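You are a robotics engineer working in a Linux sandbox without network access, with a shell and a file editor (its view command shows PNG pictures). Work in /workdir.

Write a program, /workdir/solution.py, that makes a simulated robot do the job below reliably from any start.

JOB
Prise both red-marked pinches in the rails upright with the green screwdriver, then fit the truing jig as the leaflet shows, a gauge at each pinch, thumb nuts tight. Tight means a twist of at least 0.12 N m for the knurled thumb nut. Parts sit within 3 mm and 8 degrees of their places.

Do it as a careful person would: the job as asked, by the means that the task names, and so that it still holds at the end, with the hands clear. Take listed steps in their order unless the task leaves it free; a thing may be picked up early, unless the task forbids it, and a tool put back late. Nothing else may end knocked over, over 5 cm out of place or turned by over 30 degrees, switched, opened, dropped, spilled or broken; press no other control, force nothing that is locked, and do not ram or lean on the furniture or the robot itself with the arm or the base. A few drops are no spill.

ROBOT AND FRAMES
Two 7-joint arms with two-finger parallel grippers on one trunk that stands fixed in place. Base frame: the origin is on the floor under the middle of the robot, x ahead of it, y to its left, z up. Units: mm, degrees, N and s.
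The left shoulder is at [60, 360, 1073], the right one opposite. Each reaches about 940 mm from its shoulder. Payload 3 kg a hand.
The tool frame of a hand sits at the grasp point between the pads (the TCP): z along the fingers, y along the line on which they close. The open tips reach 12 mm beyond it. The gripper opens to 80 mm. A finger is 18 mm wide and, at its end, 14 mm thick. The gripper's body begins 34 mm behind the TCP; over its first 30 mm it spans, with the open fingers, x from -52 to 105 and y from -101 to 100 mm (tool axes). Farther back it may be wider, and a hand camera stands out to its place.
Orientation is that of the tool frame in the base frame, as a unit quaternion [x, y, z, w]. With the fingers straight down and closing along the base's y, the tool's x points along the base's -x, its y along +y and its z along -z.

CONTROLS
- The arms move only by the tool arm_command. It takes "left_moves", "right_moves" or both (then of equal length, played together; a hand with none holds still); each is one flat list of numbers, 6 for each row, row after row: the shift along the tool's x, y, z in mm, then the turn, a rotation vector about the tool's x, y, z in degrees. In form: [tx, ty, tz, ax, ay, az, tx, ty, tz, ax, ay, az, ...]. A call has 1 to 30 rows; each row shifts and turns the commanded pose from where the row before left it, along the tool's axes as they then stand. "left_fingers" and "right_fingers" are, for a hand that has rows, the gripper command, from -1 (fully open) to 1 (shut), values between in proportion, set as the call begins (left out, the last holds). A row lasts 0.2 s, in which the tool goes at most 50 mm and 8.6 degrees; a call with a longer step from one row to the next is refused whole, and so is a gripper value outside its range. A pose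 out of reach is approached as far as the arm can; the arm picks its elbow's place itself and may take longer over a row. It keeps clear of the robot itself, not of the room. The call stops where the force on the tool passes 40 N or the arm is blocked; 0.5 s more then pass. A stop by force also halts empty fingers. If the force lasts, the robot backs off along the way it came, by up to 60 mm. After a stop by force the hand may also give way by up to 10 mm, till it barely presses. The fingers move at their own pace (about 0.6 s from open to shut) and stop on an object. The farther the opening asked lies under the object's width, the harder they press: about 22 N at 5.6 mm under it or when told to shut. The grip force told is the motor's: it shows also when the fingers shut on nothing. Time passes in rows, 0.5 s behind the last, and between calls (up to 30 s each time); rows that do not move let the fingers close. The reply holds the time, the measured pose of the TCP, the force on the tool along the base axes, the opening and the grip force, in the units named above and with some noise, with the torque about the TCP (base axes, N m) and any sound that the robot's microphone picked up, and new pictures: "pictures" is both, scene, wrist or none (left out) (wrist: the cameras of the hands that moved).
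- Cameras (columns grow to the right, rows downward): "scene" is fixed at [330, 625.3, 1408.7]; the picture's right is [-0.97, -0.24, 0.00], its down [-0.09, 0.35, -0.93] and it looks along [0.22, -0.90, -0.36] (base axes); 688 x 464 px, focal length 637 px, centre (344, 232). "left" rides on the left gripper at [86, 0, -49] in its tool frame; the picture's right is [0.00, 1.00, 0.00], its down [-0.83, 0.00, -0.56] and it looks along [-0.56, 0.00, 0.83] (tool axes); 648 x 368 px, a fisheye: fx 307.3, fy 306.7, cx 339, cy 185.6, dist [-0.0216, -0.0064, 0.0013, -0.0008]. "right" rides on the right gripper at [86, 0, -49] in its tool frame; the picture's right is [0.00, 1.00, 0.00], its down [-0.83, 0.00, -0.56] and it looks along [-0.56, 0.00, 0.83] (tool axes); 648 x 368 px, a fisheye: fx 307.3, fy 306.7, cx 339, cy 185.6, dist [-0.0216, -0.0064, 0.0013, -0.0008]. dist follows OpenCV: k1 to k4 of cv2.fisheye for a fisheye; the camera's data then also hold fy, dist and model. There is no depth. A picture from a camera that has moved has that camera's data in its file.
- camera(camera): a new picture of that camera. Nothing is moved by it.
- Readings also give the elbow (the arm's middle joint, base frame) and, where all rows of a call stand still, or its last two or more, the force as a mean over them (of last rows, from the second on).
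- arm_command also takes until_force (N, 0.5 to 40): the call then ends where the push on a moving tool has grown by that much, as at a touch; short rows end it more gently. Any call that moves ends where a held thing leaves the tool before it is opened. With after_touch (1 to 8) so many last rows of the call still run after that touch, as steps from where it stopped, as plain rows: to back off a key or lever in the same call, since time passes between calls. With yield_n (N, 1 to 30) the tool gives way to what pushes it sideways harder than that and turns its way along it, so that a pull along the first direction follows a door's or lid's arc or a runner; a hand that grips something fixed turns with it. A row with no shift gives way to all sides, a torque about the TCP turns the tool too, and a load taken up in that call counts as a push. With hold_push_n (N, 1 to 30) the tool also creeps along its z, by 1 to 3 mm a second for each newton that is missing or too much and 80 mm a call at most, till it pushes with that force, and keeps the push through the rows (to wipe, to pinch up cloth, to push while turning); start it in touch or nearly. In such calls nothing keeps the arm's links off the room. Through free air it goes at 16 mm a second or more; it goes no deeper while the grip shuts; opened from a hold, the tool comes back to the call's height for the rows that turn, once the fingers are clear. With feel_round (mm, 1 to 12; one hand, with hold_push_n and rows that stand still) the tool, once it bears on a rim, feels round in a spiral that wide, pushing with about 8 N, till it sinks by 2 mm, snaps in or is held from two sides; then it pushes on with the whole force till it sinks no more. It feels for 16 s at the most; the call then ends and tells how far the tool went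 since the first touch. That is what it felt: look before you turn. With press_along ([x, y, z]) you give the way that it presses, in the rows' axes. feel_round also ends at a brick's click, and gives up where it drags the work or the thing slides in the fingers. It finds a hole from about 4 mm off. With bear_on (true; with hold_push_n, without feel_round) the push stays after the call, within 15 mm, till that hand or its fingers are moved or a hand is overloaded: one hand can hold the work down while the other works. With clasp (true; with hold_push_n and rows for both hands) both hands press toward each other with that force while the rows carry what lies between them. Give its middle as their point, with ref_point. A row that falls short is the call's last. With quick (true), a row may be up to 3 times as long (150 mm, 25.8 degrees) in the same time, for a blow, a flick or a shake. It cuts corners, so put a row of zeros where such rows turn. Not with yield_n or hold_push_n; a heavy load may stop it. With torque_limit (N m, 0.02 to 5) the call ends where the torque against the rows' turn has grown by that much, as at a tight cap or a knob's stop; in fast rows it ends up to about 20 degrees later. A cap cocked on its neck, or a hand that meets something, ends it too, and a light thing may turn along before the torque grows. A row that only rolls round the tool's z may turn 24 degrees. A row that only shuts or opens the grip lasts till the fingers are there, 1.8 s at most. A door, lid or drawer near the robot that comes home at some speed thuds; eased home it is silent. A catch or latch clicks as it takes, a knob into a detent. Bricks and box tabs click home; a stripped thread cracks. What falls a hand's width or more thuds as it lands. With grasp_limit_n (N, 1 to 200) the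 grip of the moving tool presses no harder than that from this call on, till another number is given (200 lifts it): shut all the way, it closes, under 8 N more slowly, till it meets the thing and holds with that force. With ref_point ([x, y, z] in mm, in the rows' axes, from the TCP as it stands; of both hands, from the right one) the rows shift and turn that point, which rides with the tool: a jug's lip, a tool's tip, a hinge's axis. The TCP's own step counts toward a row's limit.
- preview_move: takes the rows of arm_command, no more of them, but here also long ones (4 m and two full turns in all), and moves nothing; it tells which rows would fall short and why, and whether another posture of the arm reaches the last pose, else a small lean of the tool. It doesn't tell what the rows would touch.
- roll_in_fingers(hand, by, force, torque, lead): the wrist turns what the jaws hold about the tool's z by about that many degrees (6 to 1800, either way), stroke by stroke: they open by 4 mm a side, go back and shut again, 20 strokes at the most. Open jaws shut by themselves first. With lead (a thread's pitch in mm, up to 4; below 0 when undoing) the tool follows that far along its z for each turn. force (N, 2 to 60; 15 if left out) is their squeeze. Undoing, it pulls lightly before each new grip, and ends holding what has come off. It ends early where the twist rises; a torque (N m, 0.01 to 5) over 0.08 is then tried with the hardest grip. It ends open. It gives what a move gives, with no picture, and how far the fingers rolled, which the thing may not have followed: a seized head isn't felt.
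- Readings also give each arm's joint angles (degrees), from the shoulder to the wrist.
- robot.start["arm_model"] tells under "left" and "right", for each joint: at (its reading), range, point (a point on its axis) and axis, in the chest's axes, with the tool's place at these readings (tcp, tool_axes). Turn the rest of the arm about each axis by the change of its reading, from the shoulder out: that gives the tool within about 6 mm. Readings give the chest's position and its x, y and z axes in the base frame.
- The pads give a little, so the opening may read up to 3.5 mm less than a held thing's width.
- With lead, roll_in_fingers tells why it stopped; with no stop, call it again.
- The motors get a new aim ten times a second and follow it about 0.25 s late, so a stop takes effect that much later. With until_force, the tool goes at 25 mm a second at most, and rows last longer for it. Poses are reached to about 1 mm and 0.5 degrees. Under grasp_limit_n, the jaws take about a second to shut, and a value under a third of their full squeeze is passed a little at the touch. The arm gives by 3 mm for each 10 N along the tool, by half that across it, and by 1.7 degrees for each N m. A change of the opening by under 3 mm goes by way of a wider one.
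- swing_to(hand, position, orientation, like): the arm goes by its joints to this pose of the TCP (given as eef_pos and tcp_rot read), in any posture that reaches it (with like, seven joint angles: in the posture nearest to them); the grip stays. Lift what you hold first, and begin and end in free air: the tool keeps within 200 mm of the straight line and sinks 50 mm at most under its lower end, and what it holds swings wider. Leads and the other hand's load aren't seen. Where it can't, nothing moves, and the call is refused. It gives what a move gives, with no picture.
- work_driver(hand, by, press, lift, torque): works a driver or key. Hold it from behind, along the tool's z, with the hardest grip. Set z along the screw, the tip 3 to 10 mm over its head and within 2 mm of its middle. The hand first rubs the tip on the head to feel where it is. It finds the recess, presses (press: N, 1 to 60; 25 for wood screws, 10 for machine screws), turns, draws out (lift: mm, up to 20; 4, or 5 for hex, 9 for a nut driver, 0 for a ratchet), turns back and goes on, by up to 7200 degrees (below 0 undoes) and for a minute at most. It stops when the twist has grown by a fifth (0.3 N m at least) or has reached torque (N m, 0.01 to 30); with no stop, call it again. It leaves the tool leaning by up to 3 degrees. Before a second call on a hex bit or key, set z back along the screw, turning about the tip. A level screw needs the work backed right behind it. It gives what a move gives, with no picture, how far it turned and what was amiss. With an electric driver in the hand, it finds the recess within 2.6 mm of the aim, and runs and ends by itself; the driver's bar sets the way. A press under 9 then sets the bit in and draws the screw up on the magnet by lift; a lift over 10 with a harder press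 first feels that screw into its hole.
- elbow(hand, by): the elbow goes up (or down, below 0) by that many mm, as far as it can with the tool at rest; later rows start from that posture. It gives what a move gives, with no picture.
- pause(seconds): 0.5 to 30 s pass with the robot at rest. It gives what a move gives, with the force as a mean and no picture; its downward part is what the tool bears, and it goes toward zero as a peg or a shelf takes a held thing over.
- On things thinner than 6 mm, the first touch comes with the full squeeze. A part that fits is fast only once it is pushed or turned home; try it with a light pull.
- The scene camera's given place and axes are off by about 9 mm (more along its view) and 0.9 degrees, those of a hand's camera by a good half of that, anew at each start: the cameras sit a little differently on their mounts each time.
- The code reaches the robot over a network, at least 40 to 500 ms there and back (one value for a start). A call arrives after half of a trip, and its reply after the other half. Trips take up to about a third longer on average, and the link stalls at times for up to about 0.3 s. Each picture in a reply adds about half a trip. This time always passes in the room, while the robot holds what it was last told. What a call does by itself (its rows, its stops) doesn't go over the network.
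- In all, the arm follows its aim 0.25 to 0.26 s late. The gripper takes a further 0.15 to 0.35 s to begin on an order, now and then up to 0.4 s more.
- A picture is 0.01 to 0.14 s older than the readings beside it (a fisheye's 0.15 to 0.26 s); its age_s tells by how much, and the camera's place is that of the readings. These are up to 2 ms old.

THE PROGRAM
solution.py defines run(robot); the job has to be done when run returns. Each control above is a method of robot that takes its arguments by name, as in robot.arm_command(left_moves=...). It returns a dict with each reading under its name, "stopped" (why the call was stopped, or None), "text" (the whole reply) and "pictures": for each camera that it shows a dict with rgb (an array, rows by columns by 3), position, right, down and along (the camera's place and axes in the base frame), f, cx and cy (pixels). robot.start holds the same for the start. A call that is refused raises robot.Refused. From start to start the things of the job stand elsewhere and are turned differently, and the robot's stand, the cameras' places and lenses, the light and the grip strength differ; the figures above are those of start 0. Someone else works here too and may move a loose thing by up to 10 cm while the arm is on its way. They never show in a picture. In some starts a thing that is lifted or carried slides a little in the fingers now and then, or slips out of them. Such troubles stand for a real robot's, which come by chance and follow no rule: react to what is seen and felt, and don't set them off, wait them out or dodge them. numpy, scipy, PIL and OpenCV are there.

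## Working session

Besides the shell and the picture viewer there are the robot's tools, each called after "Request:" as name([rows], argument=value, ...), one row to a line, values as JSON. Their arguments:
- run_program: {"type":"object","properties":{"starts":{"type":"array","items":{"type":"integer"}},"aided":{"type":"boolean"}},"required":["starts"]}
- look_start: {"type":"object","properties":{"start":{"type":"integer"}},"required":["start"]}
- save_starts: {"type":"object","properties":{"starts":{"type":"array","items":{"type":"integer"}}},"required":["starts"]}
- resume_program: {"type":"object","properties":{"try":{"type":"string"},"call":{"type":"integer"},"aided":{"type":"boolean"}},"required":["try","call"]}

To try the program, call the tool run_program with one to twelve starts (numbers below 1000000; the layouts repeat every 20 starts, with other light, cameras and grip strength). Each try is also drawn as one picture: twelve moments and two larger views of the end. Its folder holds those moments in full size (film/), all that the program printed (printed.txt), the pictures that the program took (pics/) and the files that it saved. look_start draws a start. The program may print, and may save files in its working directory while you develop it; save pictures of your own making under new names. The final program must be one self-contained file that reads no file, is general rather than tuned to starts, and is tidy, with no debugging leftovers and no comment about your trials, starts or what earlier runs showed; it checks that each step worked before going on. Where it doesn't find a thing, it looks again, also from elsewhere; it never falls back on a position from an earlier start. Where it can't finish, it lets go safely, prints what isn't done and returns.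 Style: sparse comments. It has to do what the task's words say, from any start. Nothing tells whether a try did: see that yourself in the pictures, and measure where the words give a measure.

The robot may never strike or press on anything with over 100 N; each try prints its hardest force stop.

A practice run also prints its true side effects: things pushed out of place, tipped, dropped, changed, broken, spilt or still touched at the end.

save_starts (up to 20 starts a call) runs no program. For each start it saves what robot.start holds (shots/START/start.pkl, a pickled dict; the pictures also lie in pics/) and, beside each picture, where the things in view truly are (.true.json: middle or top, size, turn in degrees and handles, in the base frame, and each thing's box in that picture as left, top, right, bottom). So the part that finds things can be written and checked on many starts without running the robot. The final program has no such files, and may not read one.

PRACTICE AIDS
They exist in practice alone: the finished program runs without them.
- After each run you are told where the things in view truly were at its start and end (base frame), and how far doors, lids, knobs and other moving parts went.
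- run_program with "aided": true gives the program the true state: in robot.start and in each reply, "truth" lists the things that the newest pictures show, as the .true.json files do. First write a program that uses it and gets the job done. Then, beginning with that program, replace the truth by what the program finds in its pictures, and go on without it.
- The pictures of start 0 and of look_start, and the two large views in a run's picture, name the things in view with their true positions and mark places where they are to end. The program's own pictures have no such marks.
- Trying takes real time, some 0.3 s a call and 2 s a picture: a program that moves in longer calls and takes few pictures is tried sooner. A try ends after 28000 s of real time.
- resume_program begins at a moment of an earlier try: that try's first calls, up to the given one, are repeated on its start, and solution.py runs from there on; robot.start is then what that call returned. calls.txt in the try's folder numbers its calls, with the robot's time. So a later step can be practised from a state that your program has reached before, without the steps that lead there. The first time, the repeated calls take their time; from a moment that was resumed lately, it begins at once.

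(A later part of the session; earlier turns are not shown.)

```bash
cd /workdir; cat src/h_site.py src/i_bench.py
```

```text
# ---------------------------------------------------------------- the work place

PLATE_BOXES = np.array([([-45, -140, MAT], [45, 140, 0]), ([-10, -132, 0], [10, 132, 3]), ([-5, -132, 0], [5, 132, RAIL_TOP]),
                        ([-18.5, PINCH - 21, 0], [-6, PINCH + 21, 17]), ([6, -PINCH - 21, 0], [18.5, 21 - PINCH, 17])])


def plate_points():
    stud = np.vstack([drum_points(5.7, 0, 27), drum_points(4, 27, STUD_TOP)])
    screws = [drum_points(4, 0, 1) + p for p in grid([-33, 33], [-128, 128], [0])]
    return np.vstack([box_points(*box, 2.5) for box in PLATE_BOXES] + [stud + p for p in STUDS] + screws)


def board_points():
    pegs = [(5, -63, y) for y in (-49, -16.3, 16.3, 49)] + [(r, x, y) for r, x in ((5, -20.5), (3, 22)) for y in (-35, 35)]
    return np.vstack([box_points(BOARD * [-1, -1, 0], BOARD, 2.5)] +
                     [drum_points(r, 0, 6) + [x, y, BOARD[2]] for r, x, y in pegs])


def tray_points():
    x, y, z = TRAY
    return np.vstack([box_points(*b, 3) * [s, s, 1] for s in (-1, 1)
                      for b in (([x, -y, 0], [x + 8, y, z]), ([-x, y, 0], [x, y + 8, z]))])


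def leaflet_points():
    sheet = leaflet_sheet(steps(0, 328, 6), steps(-211, 211, 6))
    back = [grid(steps(0, 200, 6), steps(-211, 211, 6), [6]), grid([200], steps(-211, 211, 8), steps(0, 260, 8))]
    return np.vstack([sheet] + back)


def stand_points():
    return np.vstack([box_points([-30, -30, 0], [30, 30, 6], 2.5), box_points(POST * [-1, -1, 0], POST, 3)])


CLOUDS = {'plate': plate_points(), 'board': board_points(), 'tray': tray_points(),
          'leaflet': leaflet_points(), 'stand': stand_points(), 'driver': DRIVER.cloud}
SHAPES = {'plate': plate_shape(), 'board': board_shape(), 'tray': tray_shape(),
          'leaflet': leaflet_shape(), 'stand': stand_shape()}
STOWED = Pose([0, 0, 8])


class Site:
    """What is known of the bench: the poses of its fixed things, and the parts."""

    def __init__(self):
        self.fixed, self.parts, self.suspects, self.dismissed = {}, [], [], []

    @property
    def plate(self):
        return self.fixed['plate']

    @property
    def floor(self):
        return self.plate.p[2] + MAT

    def lacks(self, kind):
        return sum(part.kind is kind for part in self.parts) < kind.count

    def dismissals(self, part):
        """How often a close look has shown no such part there."""
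        return sum(other.kind is part.kind and clash(part, other) for other in self.dismissed)

    def points(self, without=None):
        clouds = [pose(CLOUDS[name]) for name, pose in self.fixed.items()]
        return np.vstack(clouds + [part.points() for part in self.parts if part is not without])

    def level(self, points):
        """The height of the flat support under the points."""
        on = lambda name, half: (np.abs(self.fixed[name].local(points)[..., :2]) < half).all(-1)
        return self.floor - MAT * on('plate', [45, 140]) + BOARD[2] * on('board', BOARD[:2])

    def worth(self, shot, points):
        """The worth of a view, unless the plate, the board or the stand hides the points or comes close to it."""
        worth = shot.worth(points)
        for name, half in (('plate', [45, 140, 8]), ('board', BOARD + 8 * Z), ('stand', POST)):
            a, b = self.fixed[name].local(points), self.fixed[name].local(shot.eye.p)
            t = (np.outer([-1, 1], half)[:, None] - a) / (b - a + 1e-9)
            enters, leaves = t.min(0).max(1), t.max(0).min(1)
            worth[(0 < enters) & (enters < leaves)] *= 0.1
        return worth

    def misfit(self, part):
        """How far the part's body would reach into its support or the rails, or hover over everything."""
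        inner, P = part.pose(part.kind.body * (1 - 2 / part.kind.half)), part.points()
        sunk = [-box_distance(self.plate.local(inner), *box).min() for box in PLATE_BOXES]
        feet = P[P[:, 2] < P[:, 2].min() + 3] if slope(part.up) > 45 else P
        others = Space(self.points(part), 0, 0).within(part.pose.p - 50, part.pose.p + 50).points
        gap = min((feet[:, 2] - self.level(feet)).min(), cKDTree(others).query(feet)[0].min())
        return max(0, (self.level(inner) - inner[:, 2]).max(), 2 * max(sunk), gap - 2)

    def spots(self, step, inset=8):
        """Places all over the supports, where a part might lie."""
        x, y = TRAY[:2] - inset
        P = self.fixed['tray'](grid(steps(-x, x, step), steps(-y, y, step), [0]))
        behind = self.fixed['leaflet'].local(P)
        P = P[(behind[:, 0] < 0) | (np.abs(behind[:, 1]) > 210)]
        P[:, 2] = self.level(P)
        return P


# ---------------------------------------------------------------- finding the parts

ANY_TURN = [turn(Z, a) @ turn(Y, b) @ turn(X, c)
            for a, b, c in grid(range(0, 180, 20), [-45, -22, 0, 22, 45, 90], range(0, 360, 24))]


def best_views(site, shots, point, count, size=15):
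    worths = np.array([site.worth(shot, point[None])[0] * shot.shows(point + size * spokes(4)).all() for shot in shots])
    return [shots[i] for i in np.argsort(-worths)[:count] if worths[i] > 0]


def votes(site, shots, places, measure):
    """The mean of measure(shot, places) over the shots, each by its worth."""
    total, weight = np.zeros(len(places)), np.full(len(places), 0.2)
    for shot in shots:
        worth = site.worth(shot, places)
        seen = worth > 0.1
        if seen.any():
            total[seen] += worth[seen] * measure(shot, places[seen])
            weight[seen] += worth[seen]
    return total / weight


def peaks(places, values, least, apart, count):
    order = np.argsort(-values)[:(values > least).sum()]
    while len(order) and count:
        yield places[order[0]]
        order, count = order[np.linalg.norm(places[order, :2] - places[order[0], :2], axis=1) > apart], count - 1


def colour_votes(site, shots, places, colour):
    patch = 6 * np.vstack([spokes(6), [0, 0, 0]])
    share = lambda shot, P: sample(shot.colour(colour), shot.project(P[:, None] + patch)).mean(1) / 255
    return votes(site, shots, places, share)


def ring_votes(site, shots, places):
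    ring = Shape(curved=True)
    for up, (radius, count) in itertools.product((1, -1), ((10, 12), (6, 8))):
        ring.circle(radius, 4 * up, up, count)
        ring.face('black', spokes(2) * 8 + 4 * up * Z, Z * up)
    return votes(site, shots, places, lambda shot, P: ring.score(P, np.tile(np.eye(3), (len(P), 1, 1)), [shot], 1))


def clutter_votes(site, shots, places):
    """How busy all the shots are where nothing is known to be."""
    known = site.points()
    free = cKDTree(known[known[:, 2] > site.level(known) + 0.5, :2]).query(places[:, :2])[0] > 4
    return free * votes(site, shots, places, lambda shot, P: np.log1p(100 * sample(shot.clutter(), shot.project(P))))


def blob_middle(places, values, start, radius):
    for _ in range(5):
        near = np.linalg.norm(places[:, :2] - start[:2], axis=1) < radius
        start = np.average(places[near], 0, values[near] ** 2 + 1e-9)
    return start


def tilts(angle, count, sweep=360):
    return [turn(Z, a) @ turn(X, angle) for a in np.arange(count) * sweep / count]


def leans(angle):
    return [turn(axis, angle) for axis in spokes(8)]


def rests(kind, on_board):
    """The ways in which a part can lie on a flat support: its turns, and the height of its middle."""
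    if kind.round:
        return [(tilts(0, 1), kind.half[2]), (tilts(90, 12, 180), kind.half[0])]
    if kind is BRIDGE:
        return [(tilts(0, 18, 180), kind.half[2]), (tilts(90, 18, 180), kind.half[1])]
    upright = tilts(0, 18, 180)
    return [(upright, 20), (tilts(90, 30), 8), (tilts(180, 18, 180), 7)] + ([(upright, 7)] if on_board else [])


def fit_part(site, kind, near, shots, reach=6):
    """The part of this kind that best explains what the shots show near the point."""
    places = near + grid(steps(-reach, reach, 3), steps(-reach, reach, 3), [0])
    places[:, 2] = site.level(places)

    def best(places, turns, spread, tries, blur=2):
        score, pose = kind.shape.search(places, np.array(turns), shots, spread, tries, blur)
        return Part(kind, pose, score - 0.04 * min(8, site.misfit(Part(kind, pose))))

    on_board = places[:, 2].max() > site.plate.p[2] + 1
    fits = [best(places + Z * height, turns, [1.5, 1.5, 0, 0, 0, 5], 2) for turns, height in rests(kind, on_board)]
    resting = max(fits, key=lambda part: part.score)
    raised = np.vstack([places + Z * (kind.half[2] + z) for z in (3, 8, 13, 18)])
    turns = tilts(20, 6) + tilts(40, 10) + tilts(65, 12) if kind.round else [R @ resting.pose.R for R in leans(25)]
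    fits = [best(raised, [resting.pose.R] + turns, [1.5, 1.5, 2, 6, 6, 5], 3)]
    if not kind.round and -0.2 < max(resting.margin, fits[0].margin) < 0.12:
        fits.append(best(raised[::2], ANY_TURN, [2, 2, 2, 7, 7, 7], 6, 3))
    leaning = max(fits, key=lambda part: part.score)
    return leaning if leaning.score > resting.score + (0.05 if kind.round else 0.12) else resting


def clash(a, b):
    near = b.pose.local(a.pose(a.kind.cloud * 0.6))
    return box_distance(near, -0.7 * b.kind.half, 0.7 * b.kind.half).min() < 0


def contested(site, part, shots, known=None):
    """Whether another part that takes the same room explains the shots as well."""
    rivals = [other for other in site.parts if other is not known and clash(part, other)]
    margin = lambda other: other.kind.shape.refine(other.pose, shots, [1, 1, 1, 2, 2, 2])[0] - other.kind.least
    return any(other.fitted or other.kind is part.kind or margin(other) > min(part.margin, 0.1) for other in rivals)


def find_parts(site, shots, wanted, spots):
    """Adds the parts that the shots show over the spots, as far as their kinds are wanted and not complete."""
    short = lambda kind: kind in wanted and site.lacks(kind)
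    tried = []

    def follow_up(places, values, least, kinds, count=25, sure=0.02):
        for peak, kind in itertools.product(peaks(places, values, least, 12, count), kinds):
            middle = peak if kind is SPACER else blob_middle(places, values, peak, kind.half[0] + 4)
            taken = any(np.linalg.norm((part.points() - peak)[:, :2], axis=1).min() < 7 for part in site.parts)
            if taken or not short(kind) or any(k is kind and np.hypot(*(p - middle)[:2]) < 4 for k, p in tried):
                continue
            tried.append((kind, middle))
            views = best_views(site, shots, middle, 3, kind.half[0])
            part = len(views) > 1 and fit_part(site, kind, middle, views)
            if part and part.margin > -0.15 and site.dismissals(part) < 2 and not contested(site, part, views):
                (site.parts if part.margin > sure else site.suspects).append(part)

    places = np.vstack([spots[::2] + 9 * Z, spots[::2] + 22 * Z])
    for colour, least, kinds in (('red', 0.3, (BRIDGE, ROLLER)), ('brass', 0.5, (GAUGE, NUT))):
        if any(map(short, kinds)):
            follow_up(places, colour_votes(site, shots, places, colour), least, kinds)
    if short(SPACER):
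        follow_up(spots + 4 * Z, ring_votes(site, shots, spots + 4 * Z), 0.18, [SPACER])
    if any(map(short, KINDS)):
        follow_up(spots + 11 * Z, clutter_votes(site, shots, spots + 11 * Z), 1.5, KINDS, 20, 0.1)


# ---------------------------------------------------------------- getting about and looking

# For the left arm: the point on the plate to aim at, the hand's yaw, pitch and roll, and the distance.
CALIBRATION_VIEWS = [(30, 80, 30, -10, 0, 200), (-60, 120, 0, 10, -25, 260), (-60, -80, -60, -10, -25, 230),
                     (-60, 0, -150, -20, 0, 200), (-30, 120, -150, 45, 0, 230), (-60, -120, -200, 34, 25, 230)]


def view_turn(ray, yaw):
    """The hand's turn at this yaw that has the camera look against the ray, if there is one."""
    forward, aside, up = ray @ turn(Z, yaw)
    pitch = 26 + math.degrees(math.atan2(forward, up))
    return hand_turn(yaw, min(pitch, 40)) if abs(aside) < 0.55 and -55 < pitch < 57 else None


class Bench(Site):
    def __init__(self, robot):
        super().__init__()
        self.arms = self.left, self.right = Arm(robot, 'left'), Arm(robot, 'right')
        self.surveyed, self.last_seen = False, {}
        self.failed, self.used_spots = [], []

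    def failures(self, tool):
        """How often the hand has failed at about this pose."""
        return sum(np.linalg.norm(tool([20 * X, 20 * Y]) - past([20 * X, 20 * Y])) < 8 for past in self.failed)

    def visits(self, spots):
        """How often a part has lately been laid down near the spots."""
        return sum(np.linalg.norm((spots - used)[..., :2], axis=-1) < 20 for used in self.used_spots[-3:])

    def other(self, arm):
        return self.right if arm is self.left else self.left

    def space(self, arm=None, without=None):
        """The obstacles, with the hand that isn't the given arm's. Till the survey is over, all stay well above."""
        points = [self.points(without)] + ([self.other(arm).points()] if arm else [])
        return Space(np.vstack(points), self.floor + (0 if self.surveyed else 45), self.plate.p[1] + WALL)

    def routes(self, arm, goal):
        """Clear ways to the goal: straight up, across, perhaps nearer to the robot, and straight down."""
        space, ends = self.space(arm), (arm.tool, goal)
        lowest, farthest = min(end.p[2] for end in ends), max(end.p[0] for end in ends)
        for rise, pull in sorted(grid([0, 30, 60, 100, 150, 210, 280, 340], [0, 90, 180]), key=sum):
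            raised = [end.shifted(Z * max(0, lowest + rise - end.p[2])) for end in ends]
            stops = [raised[0], *[end.shifted(X * min(0, farthest - pull - end.p[0])) for end in raised], raised[1]]
            path = [pose for a, b in zip(stops, stops[1:]) for pose in arm.between(a, b, 20, 8)]
            if all(arm.strain(pose) < 1.15 and arm.gap(space, pose, 14) >= 14 for pose in path[::-1]):
                stops = [b for a, b in zip([ends[0]] + stops, stops + [goal]) if not np.allclose(a([X, Y]), b([X, Y]))]
                if arm.manages(space, arm.through(stops)):
                    yield stops

    def travel(self, arm, goal):
        """Tells whether the hand got to the goal; None if the arm has no way there."""
        arm.raise_elbow()
        for stops in itertools.islice(self.routes(arm, goal), 5):
            if not stops or arm.reaches(stops):
                stopped = stops and arm.follow(stops, still=3, step=30 if arm.load else 45)
                if not stopped or 'blocked' not in stopped:
                    return bool(not stopped and np.linalg.norm(arm.tool.p - goal.p) < 12)
                break
        note('no route', arm.side, goal.p - self.plate.p, arm.split(goal)[0][3:], round(arm.strain(goal), 2), arm.read('joint angles'))
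        return None

    def unwind(self, arm):
        """Lifts the hand clear of everything, and swings the arm back to its rest and its first posture."""
        if arm.load and arm.load.kind is DRIVER:
            return False
        above = arm.tool.shifted(Z * max(0, arm.rest.p[2] - arm.tool.p[2]))
        if not any(self.travel(arm, above.shifted(share * (arm.rest.p - above.p))) for share in (0, 0.25, 0.5)):
            arm.follow([above], step=20)
        done = arm.tool.p[2] > arm.rest.p[2] - 60 and arm.swing_to_rest()
        note('unwind', arm.side, done, arm.read('joint angles'), arm.reading['stopped'])
        return done

    def go(self, arm, goal):
        arrived = self.travel(arm, goal)
        return self.unwind(arm) and self.travel(arm, goal) if arrived is None else arrived

    def park(self, arm):
        if np.linalg.norm(arm.tool.p - arm.rest.p) > 20 and not self.go(arm, arm.rest):
            arm.follow([arm.tool.shifted(Z * max(0, arm.rest.p[2] - arm.tool.p[2])), arm.rest], step=20)

    def use(self, arm):
        self.park(self.other(arm))
        return arm

    def nearer_arm(self, point):
        return self.left if point[1] > 60 else self.right

    def look(self, arm, point, taken=(), slants=(28,), distances=(150, 200), without=None):
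        """A picture of the point, from another side than those taken, or None."""
        space, blockers, now = self.space(arm), self.space(arm, without), arm.split(arm.tool)[0][6]
        options = []
        for rank, slant in enumerate(slants):
            for ray in [turn(Z, a) @ turn(Y, slant) @ Z for a in range(0, 360, 30 if slant else 360)]:
                cost = rank + 6 * (1 - blockers.line_gap(point + 20 * ray, point + distances[0] * ray, 14) / 14)
                cost += sum(6 * ramp(unit(shot.eye.p - point) @ ray, 0.65, 0.95) for shot in taken)
                for yaw, distance in grid(now + np.arange(-180, 180, 30), distances):
                    R = view_turn(ray, yaw)
                    if R is not None:
                        tool = Pose(point + distance * ray - R @ LENS, R)
                        options.append((cost + distance / 50 + arm.effort(tool), tool))
        tools = (tool for _, tool in sorted(options, key=lambda option: option[0]))
        free = (tool for tool in tools if arm.strain(tool) < 0.95 and arm.gap(space, tool, 15, 80) >= 15)
        for count, tool in enumerate(itertools.islice(free, 7)):
            if (self.go if count == 3 else self.travel)(arm, tool):
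                return arm.shoot()

    def looks(self, arm, point, count, taken=(), **how):
        shots = list(taken)
        for _ in range(count):
            shots += filter(None, [self.look(arm, point, shots, **how)])
        return shots

    def overview(self):
        """Finds the plate, the leaflet and the stand roughly, from high above."""
        for x, y, pitch in ((370, 0, 15), (400, 120, 0), (300, -120, 25)):
            shots = []
            for arm, side in ((self.right, -260), (self.left, 130)):
                self.other(arm).follow([self.other(arm).rest] if arm is self.left or y else [self.left.tool])
                arm.follow([Pose([arm.shoulder[0] + x, side + y, arm.rest.p[2]], hand_turn(0, pitch))], still=3)
                shots.append(arm.shoot())
            places = grid(steps(300, 750, 15), steps(-300, 250, 15), arm.rest.p[2] - steps(250, 410, 40))
            scores = [self.locate('plate', places, yaw_turns(steps(-30, 30, 15)), shots, 15)]
            on_mat = lambda xs, ys: self.plate(grid(xs, ys, [MAT]))
            turns = self.plate.R @ yaw_turns(steps(-20, 20, 5))
            scores.append(self.locate('leaflet', on_mat(steps(50, 230, 8), steps(-150, 150, 12)), turns, shots))
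            scores.append(self.locate('stand', on_mat(steps(-140, 300, 8), steps(-350, 320, 8)), turns[4:5], shots))
            note('overview', np.round(scores, 2), self.plate.p)
            if min(scores) > -0.15:
                self.fixed['driver'] = self.fixed['stand'] @ STOWED
                return shots
        raise Trouble('the plate, the leaflet and the screwdriver were not all found')

    def locate(self, name, places, turns, shots, height_doubt=0):
        score, self.fixed[name] = SHAPES[name].search(places, turns, shots, [6, 6, height_doubt, 0, 0, 4])
        return score

    def relocate(self, name, shots, doubt):
        pose = Pose([*self.fixed[name].p[:2], self.floor], self.fixed[name].R)
        score, self.fixed[name] = SHAPES[name].refine(pose, shots, [doubt, doubt, 0, 0, 0, doubt / 3])
        return score

    def calibrate(self, arm, shots):
        """Adds views of the plate to the shots, and fits the plate and the cameras to them."""
        for attempt in range(3):
            for x, y, yaw, pitch, roll, distance in CALIBRATION_VIEWS:
                R = turn(Z, (yaw + 15 * attempt) * arm.sign) @ turn(X, roll * arm.sign) @ hand_turn(0, pitch)
                tool = Pose(self.plate([x, y * arm.sign, 0]) - R @ (GAZE * distance + LENS), R)
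                if arm.gap(self.space(arm), tool, 20) >= 20 and self.go(arm, tool):
                    shots.append(arm.shoot())
            stripes, good = calibrate([shot for shot in shots if shot.arm is arm or shot.arm.mount.any()], self.plate)
            note('calibrate', arm.side, good, stripes.p, heading(stripes.R[:, 0]), arm.mount)
            if good:
                self.fixed['plate'] = stripes.shifted(-0.8 * Z)
                return balance_colours(arm, shots, self.plate)
        raise Trouble('the %s camera could not be calibrated on the plate' % arm.side)

    def sweep(self, arms, spots, **how):
        """Pictures from above of all the spots that are nearer to one of these arms."""
        shots = []
        for arm in arms:
            left = [spot for spot in spots if self.nearer_arm(spot) is arm]
            while left:
                spot = left.pop(np.argmin(np.linalg.norm(np.array(left) - arm.tool.p, axis=1)))
                shots += self.looks(self.use(arm), spot, 1, **{'slants': (0, 20), 'distances': (210, 260), **how})
        return shots

    def survey(self):
        """Finds the fixed things exactly, and the parts."""
        shots = self.overview()
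        self.calibrate(self.left, shots)
        on_mat = lambda xs, ys: self.plate(grid(xs, ys, [MAT]))
        self.locate('tray', on_mat(steps(0, 160, 5), steps(-100, 60, 5)), self.plate.R[None], shots[1:])
        self.locate('board', on_mat(steps(-80, 220, 10), steps(-300, 250, 10)),
                    self.plate.R @ yaw_turns(steps(-20, 20, 10)), shots[:2])
        views = self.looks(self.left, self.fixed['stand'](110 * Z), 3, slants=(40,), distances=(230, 280))
        scores = [self.relocate('stand', views, 5), self.relocate('leaflet', shots[1:], 5)]
        self.fixed['driver'] = self.fixed['stand'] @ STOWED
        shots += self.sweep([self.left], self.spots(125, 40))
        self.calibrate(self.use(self.right), shots)
        shots += self.sweep([self.right], self.spots(125, 40))
        scores += [self.relocate('stand', views, 1), self.relocate('leaflet', shots, 2), self.relocate('tray', shots, 3),
                   self.relocate('board', best_views(self, shots, self.fixed['board'](BOARD[2] * Z), 5, 70), 5)]
        self.fixed['driver'], self.surveyed = self.fixed['stand'] @ STOWED, True
        note('fixed', np.round(scores, 2), {n: (self.plate.local(p.p), round(heading(p.R[:, 0]), 1)) for n, p in self.fixed.items()})
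        find_parts(self, shots, KINDS, self.spots(2.2))
        report(self, shots)
        for kind in KINDS:
            if self.lacks(kind):
                self.follow_suspects(kind)

    def inspect(self, arm, part):
        """Looks at a part closely and renews its pose; forgets it if it isn't there."""
        plain = slope(part.up) < 3 and part.margin > 0.1
        shots = self.looks(self.use(arm), part.pose.p, 2 if plain else 3, without=part)
        if len(shots) < 2:
            return True
        seen = fit_part(self, part.kind, part.pose.p, shots, 6 if plain else 9)
        score, pose = part.kind.shape.refine(part.pose, shots, [1, 1, 1, 2, 2, 2])
        if score > seen.score + 0.15 and self.misfit(Part(part.kind, pose)) < 2:
            seen = Part(part.kind, pose, score)
        note('inspect', part.kind.name, arm.side, self.plate.local(seen.pose.p), round(slope(seen.pose.R[:, 2])), round(seen.score, 2), check(seen, shots))
        if seen.margin < 0.04 * part.misses - 0.02 or contested(self, seen, shots, part):
            note('  forget', keep(shots, 'forget', part.pose))
            self.parts.remove(part)
            self.dismissed.append(part)
            return False
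        part.steady = part.steady + 1 if np.linalg.norm(seen.pose.p - part.pose.p) < 3 else 0
        flipped = part.kind.round and seen.pose.R[:, 2] @ part.pose.R[:, 2] < 0
        part.pose, part.score = seen.pose @ FLIP if flipped else seen.pose, seen.score
        return True

    def follow_suspects(self, kind):
        """Looks closely at the likeliest of the doubtful finds; tells whether one was a part."""
        suspects = sorted((part for part in self.suspects if part.kind is kind), key=lambda part: -part.margin)
        self.suspects = [part for part in self.suspects if part.kind is not kind]
        known = lambda part: any(other.kind is kind and clash(part, other) for other in self.parts)
        for part in itertools.islice((part for part in suspects if not known(part) and not self.dismissals(part)), 4):
            self.parts.append(part)
            if self.inspect(self.nearer_arm(part.pose.p), part):
                return True
        return False

    def pick_out(self, kind, shots, spots):
        """Tells whether the shots, or a closer look, show one more part of this kind."""
        count = len(self.parts)
        find_parts(self, shots, [kind], spots)
        note('search', kind.name, len(shots), [(self.plate.local(p.pose.p), round(p.score, 2)) for p in self.parts[count:] + self.suspects], keep(shots, 'search', self.plate))
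        return len(self.parts) > count or self.follow_suspects(kind)

    def search_round(self, kind, point):
        near = lambda P, limit: P[np.linalg.norm((P - point)[:, :2], axis=1) < limit]
        point = np.r_[point[:2], self.level(point)]
        shots = self.looks(self.use(self.nearer_arm(point)), point, 3, distances=(210, 260))
        return self.pick_out(kind, shots, near(self.spots(2.2), 110)) or \
            self.pick_out(kind, shots + self.sweep(self.arms, near(self.spots(90, 20), 130)), near(self.spots(2.2), 220))

    def search(self, kind):
        if self.follow_suspects(kind):
            return
        for slant, step in ((0, 110), (25, 110), (40, 90)):
            if self.pick_out(kind, self.sweep(self.arms, self.spots(step, 20), slants=(slant, 20)), self.spots(2.2)):
                return
            self.dismissed = []
        raise Trouble('a %s was not found' % kind.name)
```

```bash
cd /workdir; cat src/j_grasp.py; cat dev/debug.py dev/hook_driver.py
```

```text
# ---------------------------------------------------------------- planning grasps

PITCHES = np.arange(-40, 63)
Grasp = collections.namedtuple('Grasp', 'cost arm tool width opening direct')


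def set_down_costs(part, up):
    """For each of PITCHES, how badly a hand would lay down a part whose axis is up in the tool frame; and its tilt at rest."""
    level = np.sin(np.radians(PITCHES)) * up[0] - np.cos(np.radians(PITCHES)) * up[2]
    tilt = np.degrees(np.arccos(np.clip(level if part.sided else np.abs(level), -1, 1)))
    steep = np.maximum(0, np.maximum(PITCHES - 45, -26 - PITCHES))
    if part.kind is DRIVER:
        return (90 - tilt) / 5 + steep / 3, 0 * tilt
    limits, care = ((6, 128), 6) if part.kind is GAUGE else ((45, 116), 15)
    rest = 90 * np.digitize(tilt, limits)
    return rest / 5 + np.abs(tilt - rest) / care + steep / (8 if part.sided else 3) + np.abs(PITCHES) / 100, rest


def closings(part):
    """The lines on which the fingers can close: direction, whether it suits fitting, play across it, and cost."""
    R, x = part.pose.R, part.kind.half[0]
    if part.kind.round:
        first = unit(np.cross(Z, R[:, 2])) if slope(R[:, 2]) > 1 else Y
        lines = [(turn(R[:, 2], a) @ first, True, 5, 0) for a in range(0, 180, 15)] + [(R[:, 2], False, 5, 0)]
    else:
        lines = [(R[:, 1], True, x / 2, 0), (R[:, 0], False, 4, 3 * (x > 30)), (R[:, 2], False, x / 3, 2)]
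        lines += [(turn(Z, a) @ R[:, 0], False, 2, 5) for a in (-28, -14, 14, 28) if part.kind is GAUGE]
    return [(s * line, *rest) for line, *rest in lines for s in (1, -1) if abs(line[2]) < 0.55]


def attitudes(part):
    """The hand's turns for picking the part, each with its cost, the play and whether it can be fitted so."""
    up = part.up
    for y, proper, play, extra in closings(part):
        z = unit(y * y[2] - Z)
        level = np.c_[np.cross(y, z), y, z]
        square = -math.degrees(math.atan2(up @ level[:, 0], -up @ z))
        for pitch in [square] * (-30 < square < 50) + [0, -10, 10, -20, 20, -28, 30, 40, 48] + [-35, 55] * part.sided:
            R = level @ turn(Y, pitch)
            direct = proper and -up @ R[:, 2] > 0.9995 and up[2] > 0.975
            cost = extra + slope(R[:, 2]) / 40 + (0 if direct else 4 + set_down_costs(part, up @ R)[0].min())
            yield cost, R, play, direct


def placings(kind, place):
    """The poses in which a part is right at its place, as a hand might bring it."""
    yaws = [0, 180] + [a + b for a in (0, 180) for b in (-30, -15, 15, 30)] * kind.round
    return [place @ Pose([0, 0, 0], turn(Z, yaw)) for yaw in yaws]


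def finger_places(bench, close, part, R, play, centred):
    """Where the fingers fit round the part at this turn of the hand: cost, pose, width and opening, the best first."""
    _, y, z = (part.kind.cloud @ part.pose.R.T @ R).T
    width, middle = np.ptp(y), (y.max() + y.min()) / 2
    lip = -max(z[side * y > (side * y).max() - 0.3].min() for side in (-1, 1))
    shallowest = max(11.5, 8 + lip)
    deepest = np.clip(14.2 - (part.kind.body @ part.pose.R.T @ R[:, 2]).max(), 5, 9.5)
    places = []
    for aside in (0, 0.5, -0.5, 1, -1):
        for depth, spare in itertools.product(steps(shallowest, deepest, 1.2), (6, 12)):
            tool, opening = Pose(part.pose.p - R @ [aside * play, -middle, depth], R), min(80, width + spare)
            gap = close.finger_gap(tool, finger_boxes(opening, width))
            if gap > 0.6:
                cost = 1.5 * abs(aside) + 0.5 * (depth - deepest) + 1.5 * np.clip(depth - shallowest + 2, 0, 2)
                cost += 1.5 * max(0, 4 - gap) + 1.5 * (spare < 12) + 4 * (centred and aside != 0)
                places.append((cost + 4 * bench.failures(tool), tool, width, opening))
            elif spare == 6:
                break
        if places and min(place[0] for place in places) < 0.75:
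            break
    return sorted(places, key=lambda place: place[0])


def plan_grasp(bench, part, place=None):
    """The best way to pick the part, if possible such that it can go straight to the place."""
    middle, centred = part.pose.p, part.kind is NUT
    space = bench.space(without=part)
    close = space.within(middle - 50 - part.kind.half[0], middle + 50 + part.kind.half[0])
    options, best = [], Grasp(60, *[None] * 5)
    for arm in bench.arms:
        reaches = place is not None and arm.strain(Pose(place.p + 40 * Z, hand_turn(-45 * arm.sign))) < 0.8
        for cost, R, play, direct in attitudes(part):
            tool = Pose(middle - 8 * R[:, 2], R)
            if arm.strain(tool) < 0.95:
                options.append((cost + arm.effort(tool) + 4 * (direct and not reaches), arm, R, play, direct and reaches))
    for cost, arm, R, play, direct in sorted(options, key=lambda option: option[0]):
        if cost > best.cost:
            break
        for extra, tool, width, opening in finger_places(bench, close, part, R, play, centred and direct)[:4]:
            room = cost + extra < best.cost and space.gap(tool, BODY, 12)
            total = cost + extra + (12 - room) / 5
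            if room > 3 and total < best.cost and arm.gap(space, tool.shifted(-42 * R[:, 2]), 6, opening) >= 6:
                best = Grasp(total, arm, tool, width, opening, direct and not (centred and abs(tool.local(middle)[0]) > 1))
    return best if best.arm else None


def slides(bench, part):
    """The shifts along which the part can be drawn over its support, those that end with most room first."""
    P, middle = part.points(), part.pose.p
    points = bench.space(without=part).within(middle - 250, middle + 250).points
    base = bench.level(middle)
    low = cKDTree(points[(points[:, 2] > base + 2.5) & (points[:, 2] < P[:, 2].max()), :2].tolist() + [[0, 0]])
    tall = cKDTree(points[points[:, 2] > base + 50, :2].tolist() + [[0, 0]])
    outline = cv2.convexHull(np.float32(P[:, :2]))[:, 0]
    outline = np.vstack(np.linspace(outline, np.roll(outline, 1, 0), 8))
    room = lambda shift: low.query(outline + shift[:2])[0].min()
    least, options = min(2.0, room(np.zeros(3)) - 0.3), []
    for direction in spokes(36):
        for length in range(3, 85, 3):
            shift = length * direction
            if room(shift) < least or length > 12 and room(shift) < 1.2 or bench.level(middle + shift) != base:
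                break
            if length > 15 and length % 12 == 0:
                ends = np.sort(low.query(middle[:2] + shift[:2] + spokes(12)[:, :2] * (part.kind.half[0] + 10))[0].reshape(2, 6).min(0))
                gain = min(room(shift), 25) + min(ends[-1], 15) + min(tall.query((middle + shift)[:2])[0], 130) / 8
                options.append((length / 12 - gain + 12 * bench.visits(middle + shift), shift))
    return [shift for _, shift in sorted(options, key=lambda option: option[0])]


def plan_drag(bench, part):
    """An arm, the pose of its shut fingertips on top of the part, and the shift that draws the part into the open."""
    space, P, middle = bench.space(without=part), part.points(), part.pose.p
    close, tips = space.within(middle - 150, middle + 150), finger_boxes(0)
    touches = []
    for yaw, pitch, x, y in grid(range(0, 360, 15), [0, 15, -15, 30], [0, -6, 6], [0, -6, 6, -11, 11]):
        R = hand_turn(yaw, pitch)
        tool = Pose(middle - R @ [x - 9 * np.sign(pitch), y, 12], R)
        L = tool.local(P)
        under = (np.abs(L[:, :2]) < [10, 15]).all(1)
        tool = tool.shifted(R[:, 2] * (L[under, 2].min(initial=12) - 12))
        cost = abs(pitch) / 10 + math.hypot(x, y) / 4 + 4 * bench.failures(tool)
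        touches += [(cost + arm.effort(tool), arm, tool) for arm in bench.arms if arm.strain(tool) < 0.9]
    touches = (touch for touch in sorted(touches, key=lambda touch: touch[0]) if close.gap(touch[2], tips, 2) > 1.5)
    touches = list(itertools.islice((touch for touch in touches if touch[1].gap(space, touch[2], 2, 0) > 1.5), 25))
    for shift in slides(bench, part)[:25]:
        for _, arm, tool in touches:
            if all(close.gap(tool.shifted(shift * t), tips, 2) > 1 for t in steps(1, 0, 0.15)):
                if arm.gap(space, tool.shifted(shift), 2, 0) > 1:
                    return arm, tool, shift
    return None


def free_spots(bench, kind):
    """Places for laying a part down, each with a cost that falls with the room round it."""
    spots, points = bench.spots(12, 20), bench.points()
    feet = bench.level(spots[:, None] + spokes(8) * (kind.half[0] + 4))
    spots, room = spots[np.ptp(feet, axis=1) < 1], []
    spots = spots[np.argsort(spots[:, 2])]
    for level in np.unique(spots[:, 2]):
        higher = cKDTree(points[(points[:, 2] > level + 2) & (points[:, 2] < level + 70), :2])
        room.extend(higher.query(spots[spots[:, 2] == level, :2])[0] - kind.half[0])
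    room, (x, y, _) = np.array(room), bench.plate.local(spots).T
    cost = np.maximum(0, 35 - room) / 6 + np.hypot(x + 80, y) / 100 + 2 * (spots[:, 2] > bench.floor + 1)
    cost += np.maximum(0, 130 - cKDTree(points[points[:, 2] > bench.floor + 65, :2]).query(spots[:, :2])[0]) / 15
    cost += 1.5 * bench.visits(spots)
    free = (room > 4) & ((np.abs(x) > 55) | (np.abs(y) > 100))
    return spots[free], cost[free]


def next_pick_cost(bench, space, part, pose, tilt):
    """What it will cost to pick a part that is let go at the pose and comes to rest at this tilt."""
    if not tilt:
        return 0
    kind, up, rested = part.kind, pose.R[:, 2], copy.copy(part)
    R = swing(up, unit(up * [1, 1, 0]) if tilt == 90 else -Z) @ pose.R
    rested.pose = Pose([*pose.p[:2], bench.level(pose.p) - (kind.cloud @ R[2]).min()], R)
    for cost, R, _, _ in sorted(attitudes(rested), key=lambda attitude: attitude[0]):
        tool = Pose(rested.pose.p - 6 * R[:, 2], R)
        if min(arm.strain(tool) for arm in bench.arms) < 0.8 and space.gap(tool, BODY, 5) >= 5:
            return cost
    return 60


def plan_set_down(bench, arm):
    """Hand poses that lay the held part down in a free place, as nearly upright as can be; the best come first."""
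    part, held, space = arm.load, arm.load.pose, bench.space(arm)
    costs, tilts_at_rest = set_down_costs(part, held.R[:, 2])
    scale = np.c_[np.arange(len(costs)), 0 * PITCHES]
    choices = {k for apart, count in ((7, 8), (0, 6 * (part.kind is GAUGE))) for k, _ in peaks(scale, -costs, -99, apart, count)}
    fingers = finger_boxes(min(80, arm.opening + 14), arm.opening)
    spots, spot_costs = free_spots(bench, part.kind)
    options = []
    for level in np.unique(spots[:, 2]):
        on = spots[:, 2] == level
        for spot in peaks(spots[on], -spot_costs[on], -99, 30, 12):
            near, spot_cost = space.within(spot - 300, spot + 300), spot_costs[(spots == spot).all(1)][0]
            for yaw, k in itertools.product(range(0, 360, 45), choices):
                R = hand_turn(yaw, PITCHES[k])
                P = held(part.kind.cloud) @ R.T
                tool = Pose(spot - np.r_[P[:, :2].mean(0), P[:, 2].min()], R)
                if (np.abs(bench.fixed['tray'].local(P + tool.p)[:, :2]) < TRAY[:2]).all():
                    options.append((costs[k] + spot_cost + arm.effort(tool), tool, tilts_at_rest[k], near, (*spot, yaw)))
    plans = {}
    for cost, tool, tilt, near, key in sorted(options, key=lambda option: option[0]):
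        if len(plans) > 5 and cost + 4 * (tilt > 0) > min(plan[0] for plan in plans.values()):
            break
        if key not in plans and arm.strain(tool) < 0.9 and near.gap(tool, BODY, 3) >= 3:
            if near.finger_gap(tool.shifted(0.7 * Z), fingers) > 2.5:
                plans[key] = cost + next_pick_cost(bench, near, part, tool @ held, tilt), tool
    return [tool for _, tool in sorted(plans.values(), key=lambda plan: plan[0])]


import pickle, time
np.set_printoptions(suppress=True, precision=1, linewidth=250, legacy='1.25')
STATE = {}
NAMES = {'spacer': SPACER, 'ball roller': ROLLER, 'knurled thumb nut': NUT, 'groove gauge': GAUGE, 'roller bridge': BRIDGE, 'green flat screwdriver': DRIVER}
_shoot, _run, _init, _command = Arm.shoot, run, Bench.__init__, Arm.command


def shoot(self):
    reply = self.robot.camera(camera=self.side)
    shot = Shot(reply['pictures'][self.side], self)
    shot.truth = reply.get('truth') or []
    STATE['n'] = STATE.get('n', 0) + 1
    STATE['calls'] = STATE.get('calls', 0) + 1
    return shot


def command(self, rows, **options):
    stopped = _command(self, rows, **options)
    STATE['t'] = self.reading['time_s']
    if STATE['t'] > STATE.get('cap', 2600):
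        STATE['cap'] = 1e9
        raise Trouble('time cap')
    if stopped and not any(k in options for k in ('until_force', 'feel_round')) or stopped and 'limit' in stopped:
        note('!!', self.side, stopped[:110], self.tool.p, self.read('joint angles'))
    return stopped


def init(self, robot):
    _init(self, robot)
    STATE['bench'] = self


Arm.shoot, Bench.__init__, Arm.command = shoot, init, command


def note(*words):
    with open('log.txt', 'a') as f:
        print('%4d' % STATE.get('t', 0), *words, file=f)


def check(part, shots):
    T = [t for s in shots for t in s.truth if NAMES.get(t['name']) is part.kind]
    if not T:
        return ''
    c = part.pose([0, 0, -6.5] if part.kind is GAUGE else [0, 0, 0])
    t = min(T, key=lambda t: np.linalg.norm(c - t['centre']))
    return 'TRUE%s t%d' % (np.array(t['centre']) - c, t['tilt'])


def report(bench, shots):
    note('parts', len(bench.parts), 'shots', len(shots))
    for p in bench.parts + bench.suspects:
        note('   ', p.kind.name, bench.plate.local(p.pose.p), round(slope(p.pose.R[:, 2])), round(p.score, 2), check(p, shots), '?' * (p in bench.suspects))
    if len(bench.parts) < 11:
        keep(shots, 'survey', bench.plate)


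def keep(shots, tag, pose):
    b = STATE['bench']
    STATE['k'] = STATE.get('k', 0) + 1
    data = [(dict(s.lens, rgb=cv2.imencode('.png', s.rgb)[1]), s.arm.side, s.arm.mount, s.arm.balance, s.opening, s.truth) for s in shots]
    pickle.dump((data, (pose.p, pose.R), dict({n: (p.p, p.R) for n, p in b.fixed.items()}, parts=[(p.kind.name, p.pose.p, p.pose.R, p.fitted) for p in b.parts])), open('%s%03d.pkl' % (tag, STATE['k']), 'wb'))
    return ''


def flaps(shots):
    return {t['name'][:4]: t['now'] for s in shots for t in s.truth if 'pinched' in t['name']}


def moment(arm):
    F, T = arm.read('contact_force') + [0, 0, 1.2], arm.read('wrist_torque')
    return 'M %.2f F %.1f' % ((T + np.cross(arm.tool.p - arm.held.p, F) / 1000)[1], F @ arm.held.R[:, 2])


def run(robot):
    t = time.time()
    try:
        _run(robot)
    finally:
        note('end: real %d s, cpu %d s, %d pictures' % (time.time() - t, time.process_time(), STATE.get('n', 0)))


def phantom(bench, kind, place):
    if kind is not GAUGE and int(bench.plate.p[0] + bench.plate.p[1]) // 25 % 2:
        note('phantom:')
        sits(bench, bench.use(bench.nearer_arm(place.p)), Part(kind, place), place)


_prise = prise


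def prise(bench, arm, side):
    if side < 0 and not STATE.get('laid'):
        STATE['laid'] = True
        part = arm.load
        set_down(bench, arm)
        bench.parts.remove(part)
        note('LAID', bench.plate.local(part.pose(155 * Z)), part.pose.R[:, 2])
        arm.follow([arm.tool.shifted(120 * Z)])
        return False
    return _prise(bench, arm, side)


def fit(bench, kind, place):
    raise Trouble('end of test')
```

```bash
cd /workdir; cat src/k_parts.py
```

```text
# ---------------------------------------------------------------- handling the parts

def pick(bench, part, grasp):
    """Grips and lifts the part; tells whether the hand has it."""
    arm, kind, tool = bench.use(grasp.arm), part.kind, grasp.tool
    back = lambda distance: tool.shifted(-distance * tool.R[:, 2])
    arm.grip(grasp.opening)
    if bench.go(arm, back(50)):
        score, pose = kind.shape.refine(part.pose, [arm.shoot()], [1, 1, 0, 0, 0, 1], (1, 1, 0, 0, 0))
        note('  hover', round(score, 2), pose.p - part.pose.p)
        if (score < part.score - 0.3 or np.linalg.norm(pose.p - part.pose.p) > 2.5) and part.steady < 2:
            return False
        if arm.settle(back(16 - tool.local(part.points())[:, 2].min())):
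            arm.probe(tool, 5)
        short = (tool.p - arm.tool.p) @ tool.R[:, 2]
        if short < 2.5 and -max(4.5, grasp.width / 5) < arm.grip(0) - grasp.width < 1.5:
            arm.load, part.pose, part.width = part, gripped_pose(part, arm.tool), arm.opening
            bench.parts.remove(part)
            if part.threaded:
                unscrew(arm)
            arm.follow([arm.tool.shifted(45 * Z)], step=8)
            note('  picked', round(short, 1), arm.opening, arm.load.pose.p)
            return True
        note('  pick failed', round(short, 1), arm.opening)
        arm.grip(grasp.opening)
        arm.follow([back(50)], step=10)
    bench.failed.append(tool)
    return False


def gripped_pose(part, tool):
    """The part's pose in the tool frame, once the pads have squared it."""
    held, up = tool.inverse() @ part.pose, part.up @ tool.R
    if abs(up[1]) > 0.7:
        up, along = Y * np.sign(up[1]), unit(held.R[:, 0] * [1, 0, 1] + 1e-6 * X)
    else:
        up = unit(up * [1, 0, 1])
        along = Y if not part.kind.round and abs(held.R[1, 0]) > 0.7 else np.cross(Y, up)
    return Pose(held.p * [1, 0, 1], np.c_[along, np.cross(up, along), up])


def drag(bench, part):
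    """Draws a part that the fingers can't get round into the open, under their tips; tells whether there was a way."""
    plan = plan_drag(bench, part)
    note('  drag', plan and (plan[0].side, plan[0].split(plan[1])[0][3:], plan[1].p - part.pose.p, plan[2]))
    if plan:
        arm, tool, shift = plan
        bench.use(arm).grip(0)
        bench.failed.append(tool)
        if bench.go(arm, tool.shifted(35 * Z)):
            if arm.settle(tool.shifted(6 * Z)) and arm.probe(tool.shifted(-4 * Z), 3):
                arm.press(6, -Z, [STILL] * 3 + arm.rows(arm.between(arm.tool, arm.tool.shifted(shift), 3)[:24]) + [STILL] * 3)
                note('  dragged', arm.tool.p - tool.p, arm.read('contact_force'), arm.reading['stopped'])
                part.pose = part.pose.shifted((arm.tool.p - tool.p) * [1, 1, 0])
                part.steady = part.misses = 0
                bench.used_spots.append(part.pose.p)
            arm.follow([arm.tool.shifted(35 * Z)], step=8)
        arm.grip(50)
    return bool(plan)


def still_held(arm):
    return abs(arm.opening - arm.load.width) < 2


def measure_load(bench, arm, surely):
    """Sees whether the held part has slid in the fingers; if so, the other hand's camera helps to find where to."""
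    shots, kind, axes = [arm.shoot()], arm.load.kind, arm.tool.R
    score, pose = kind.shape.refine(arm.held, shots, [1.5, 0, 0, 0, 0, 0], (2, 1, 0, 0, 0), 40, axes)
    note('  load', round(score, 2), arm.held.local(pose.p), check(Part(kind, arm.held), shots))
    if surely or score < kind.least - 0.25 or np.linalg.norm(pose.p - arm.held.p) > 2:
        shots += bench.looks(bench.other(arm), arm.held.p, 2, shots, slants=(55, 68), distances=(170, 220))[1:]
        bench.park(bench.other(arm))
        score, pose = max((kind.shape.refine(arm.held, shots, [d, 0.3, d, 0, 3 * d, 0], axes=axes) for d in (1, 3)), key=lambda fit: fit[0])
        note('  load*', len(shots), round(score, 2), arm.held.local(pose.p), round(slope(pose.R[:, 2]), 1), check(Part(kind, pose), shots), keep(shots, 'load', arm.held))
        if len(shots) > 1 and score > kind.least - 0.2:
            arm.load.pose = arm.tool.inverse() @ pose


def release(bench, arm, spare=10):
    part = arm.load
    part.pose, arm.load = arm.held, None
    part.steady, part.misses, part.threaded = 0, 0, False
    bench.parts.append(part)
    arm.grip(max(arm.opening, min(80, arm.opening + spare)))
    arm.follow([arm.tool.shifted(45 * Z)], step=12)
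    return part


def set_down(bench, arm):
    """Lays the held part in a free place, from where it can be picked well."""
    if arm.opening < 3:
        bench.last_seen[arm.load.kind], arm.load = arm.held.p, None
        note('  lost it')
        return
    for tool in plan_set_down(bench, arm)[:6]:
        if bench.go(arm, tool.shifted(25 * Z)):
            arm.probe(tool.shifted(-1.5 * Z), 3)
            note('  set down', bench.plate.local(arm.held.p), round(slope(arm.tool.R[:, 2])), round(slope(arm.held.R[:, 2])), arm.tool.p - tool.p)
            bench.used_spots.append(release(bench, arm, 14).pose.p)
            return
        if arm.opening < 3:
            return set_down(bench, arm)
    raise Trouble('there was no free place for the %s' % arm.load.kind.name)


def seat(bench, arm, place):
    """Lowers the held part onto its stud or into the groove; tells whether it went home."""
    kind, space = arm.load.kind, bench.space(arm)
    rim = bench.plate.p[2] + (RAIL_TOP if kind is GAUGE else STUD_TOP)
    entry = rim - (place.p[2] + kind.cloud[:, 2].min())
    enough = entry - 2 if kind is NUT else 2.0

    def cost(pose):
        tool = arm.holding_at(pose.shifted(2.5 * Z))
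        fingers = space.finger_gap(tool, finger_boxes(arm.opening + 10, arm.opening))
        return arm.effort(tool) + 2 * max(0, 4 - fingers) + max(0, 12 - space.gap(tool.shifted(12 * Z), BODY, 12))

    target = min(placings(kind, place), key=cost)
    above = lambda height: arm.holding_at(target.shifted(height * Z))
    height = lambda: arm.held.p[2] - place.p[2]
    for attempt in range(3):
        if not bench.go(arm, above(entry + 16)) or not still_held(arm):
            return False
        measure_load(bench, arm, attempt > 0)
        if slope(arm.load.pose.R[:, 2]) > 12:
            return False
        if arm.settle(above(entry + 3), 0.4):
            arm.probe(above(-1.5))
        note('  down', round(height(), 1), 'of', round(entry, 1), (arm.held.p - place.p)[:2])
        for _ in range(3):
            before = height()
            if before < enough or not still_held(arm):
                break
            arm.press(8, -Z, [STILL] * 10, feel_round=2 + attempt)
            if enough < height() < before - 1.5:
                arm.probe(arm.tool.shifted(-Z * (height() + 1.5)))
            note('  feel', round(height(), 1), (arm.held.p - place.p)[:2])
            if height() > before - 1.5:
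                break
        home = still_held(arm) and height() < enough and np.linalg.norm((arm.held.p - place.p)[:2]) < 5
        # A nut takes the thread only with its lower side; upside down it slides all the way.
        inverted = home and kind is NUT and height() < 3
        if home and not inverted:
            return True
        arm.follow([arm.tool.shifted(Z * (entry + 16 - height()))], step=8)
        if inverted:
            arm.load.pose, arm.load.sided = arm.load.pose @ FLIP, True
            return False
    return False


def twist(arm):
    """Turns the nut a little further with the hardest grip, and gives the torque that this took."""
    tool, torque = arm.tool, 0.0
    arm.grip(0)
    before = arm.read('wrist_torque')[2]
    for _ in range(4):
        arm.command([np.r_[0, 0, 0, 0, 0, 1]] * 4 + [STILL] * 3)
        torque = max(torque, arm.read('wrist_torque')[2] - before)
        note('  twist', round(before, 2), round(arm.read('wrist_torque')[2], 2), arm.read('finger_force'))
        if torque > TIGHT:
            break
    arm.grip(34)
    arm.follow([tool])
    return torque


def tighten(arm, place):
    """Runs the nut down; tells whether it came tight."""
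    for _ in range(9):
        before = arm.held.p[2]
        arm.reading = arm.robot.roll_in_fingers(hand=arm.side, by=1800, lead=PITCH, torque=TIGHT, force=22)
        note('  roll', arm.held.p - place.p, arm.reading['stopped'], arm.reading.get('fingers rolled'))
        if (arm.reading['stopped'] or before - arm.held.p[2] < 0.6) and twist(arm) > 0.8 * TIGHT:
            return True
    return False


def unscrew(arm):
    for _ in range(5):
        arm.reading = arm.robot.roll_in_fingers(hand=arm.side, by=-1800, lead=-PITCH, force=30)
        note('  unscrew', arm.held.p, arm.opening, arm.reading['stopped'])
        if still_held(arm):
            return
    arm.grip(0)


def in_place(part, place):
    square = part.up[2] > math.cos(math.radians(7)) and (part.kind.round or abs(part.pose.R[:, 0] @ place.R[:, 0]) > 0.995)
    return square and np.linalg.norm(part.pose.p - place.p) < 2.5


def sits(bench, arm, part, place):
    """Looks whether the part sits at its place, and renews its pose."""
    kind = part.kind
    shots = bench.looks(arm, place.p, 2, without=part, slants=(35,))
    places = place.p + np.outer(steps(-2, 45, 1), Z)
    score, pose = kind.shape.search(places, place.R[None], shots, [0.6, 0.6, 1, 1.5, 1.5, 1], 1, 1)
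    if kind is GAUGE:
        score, pose = kind.shape.refine(part.pose, shots, [1, 2, 1, 1, 1, 1])
    part.pose, part.score = pose, score
    note('  sits', kind.name, round(score, 2), place.local(pose.p), round(slope(pose.R[:, 2]), 1), check(part, shots))
    return part.margin > -0.15 and in_place(part, place)


def in_the_way(bench, kind, place):
    """The loose parts where the hand must work to fit a part."""
    low, high = ([-26, -34, -11], [26, 34, 50]) if kind is GAUGE else ([-24, -44, -60], [24, 44, 60])
    inside = lambda P: ((P > low) & (P < high)).all(1).any()
    return [part for part in bench.parts if not part.fitted and inside(place.local(part.points()))]


def make_room(bench, part):
    """Draws a part into the open, or takes away a neighbour that hems it in."""
    distance = lambda other: np.linalg.norm(other.pose.p - part.pose.p)
    neighbours = sorted((p for p in bench.parts if p is not part and not p.fitted and distance(p) < 60), key=distance)
    if not drag(bench, part):
        for neighbour in neighbours:
            if plan_grasp(bench, neighbour):
                return move(bench, neighbour)
        bench.failed.clear()


def move(bench, part, place=None):
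    """Picks the part and brings it to the place if it can, else to a free one; tells whether it is fitted."""
    if not bench.inspect(bench.nearer_arm(part.pose.p), part):
        bench.last_seen[part.kind] = part.pose.p
        return False
    if place and part.kind is not NUT and in_place(part, place):
        part.fitted = True
        return True
    grasp = plan_grasp(bench, part, place)
    if not grasp or part.misses > 3 and not part.threaded:
        note('  no grasp', keep([], 'site', part.pose))
        make_room(bench, part)
        return False
    note('  grasp', grasp.arm.side, round(grasp.cost, 1), grasp.arm.split(grasp.tool)[0][3:], grasp.tool.local(part.pose.p), grasp.opening, grasp.direct)
    arm = grasp.arm
    if not pick(bench, part, grasp):
        part.misses += 1
        return False
    if not (grasp.direct and still_held(arm) and seat(bench, arm, place)):
        set_down(bench, arm)
        return False
    tight = part.kind is not NUT or tighten(arm, place)
    part = release(bench, arm, 0 if part.kind is NUT else 10)
    part.threaded = part.kind is NUT
    part.fitted = sits(bench, arm, part, place) and tight
    return part.fitted


def search_place(bench, kind, place):
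    """Looks whether a part that has gone missing has dropped onto its stud or into the groove."""
    part = Part(kind, place)
    sits(bench, bench.use(bench.nearer_arm(place.p)), part, place)
    if part.margin > 0 and not any(clash(part, other) for other in bench.parts):
        part.threaded = kind is NUT
        bench.parts.append(part)


def fit(bench, kind, place):
    phantom(bench, kind, place)
    for _ in range(25):
        while bench.last_seen:
            lost, point = bench.last_seen.popitem()
            if bench.lacks(lost) and not bench.search_round(lost, point) and lost is kind:
                search_place(bench, kind, place)
        blockers = sorted(in_the_way(bench, kind, place), key=lambda part: part.kind is kind)
        loose = [part for part in bench.parts if part.kind is kind and not part.fitted]
        distance = lambda part: np.linalg.norm(part.pose.p - place.p) + 200 * (part.sided and part.up[2] < 0.9)
        if len(blockers) > 1 or blockers and blockers[0].kind is not kind:
            move(bench, blockers[0])
        elif not loose:
            bench.search(kind)
        elif move(bench, min(blockers or loose, key=distance), place):
            return
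    raise Trouble('a %s could not be fitted' % kind.name)


def recheck(bench, kind, place):
    """Fits a part anew if it has left its place."""
    part = min(bench.parts, key=lambda part: np.linalg.norm(part.pose.p - place.p))
    arm = bench.use(bench.nearer_arm(place.p))
    part.fitted = sits(bench, arm, part, place) or sits(bench, arm, part, place)
    if not part.fitted:
        fit(bench, kind, place)


def assembly():
    """The leaflet's steps after the prising: each part's kind and its place on the plate."""
    order = [(GAUGE, flat_pose(0, y, RAIL_TOP + 7, 90)) for y in (PINCH, -PINCH)]
    height = 0.0
    for kind in (SPACER, ROLLER, SPACER, BRIDGE, NUT):
        order += [(kind, Pose(p + Z * (height + kind.half[2]))) for p in ([0 * X] if kind is BRIDGE else STUDS)]
        height += 2 * kind.half[2]
    return order
```

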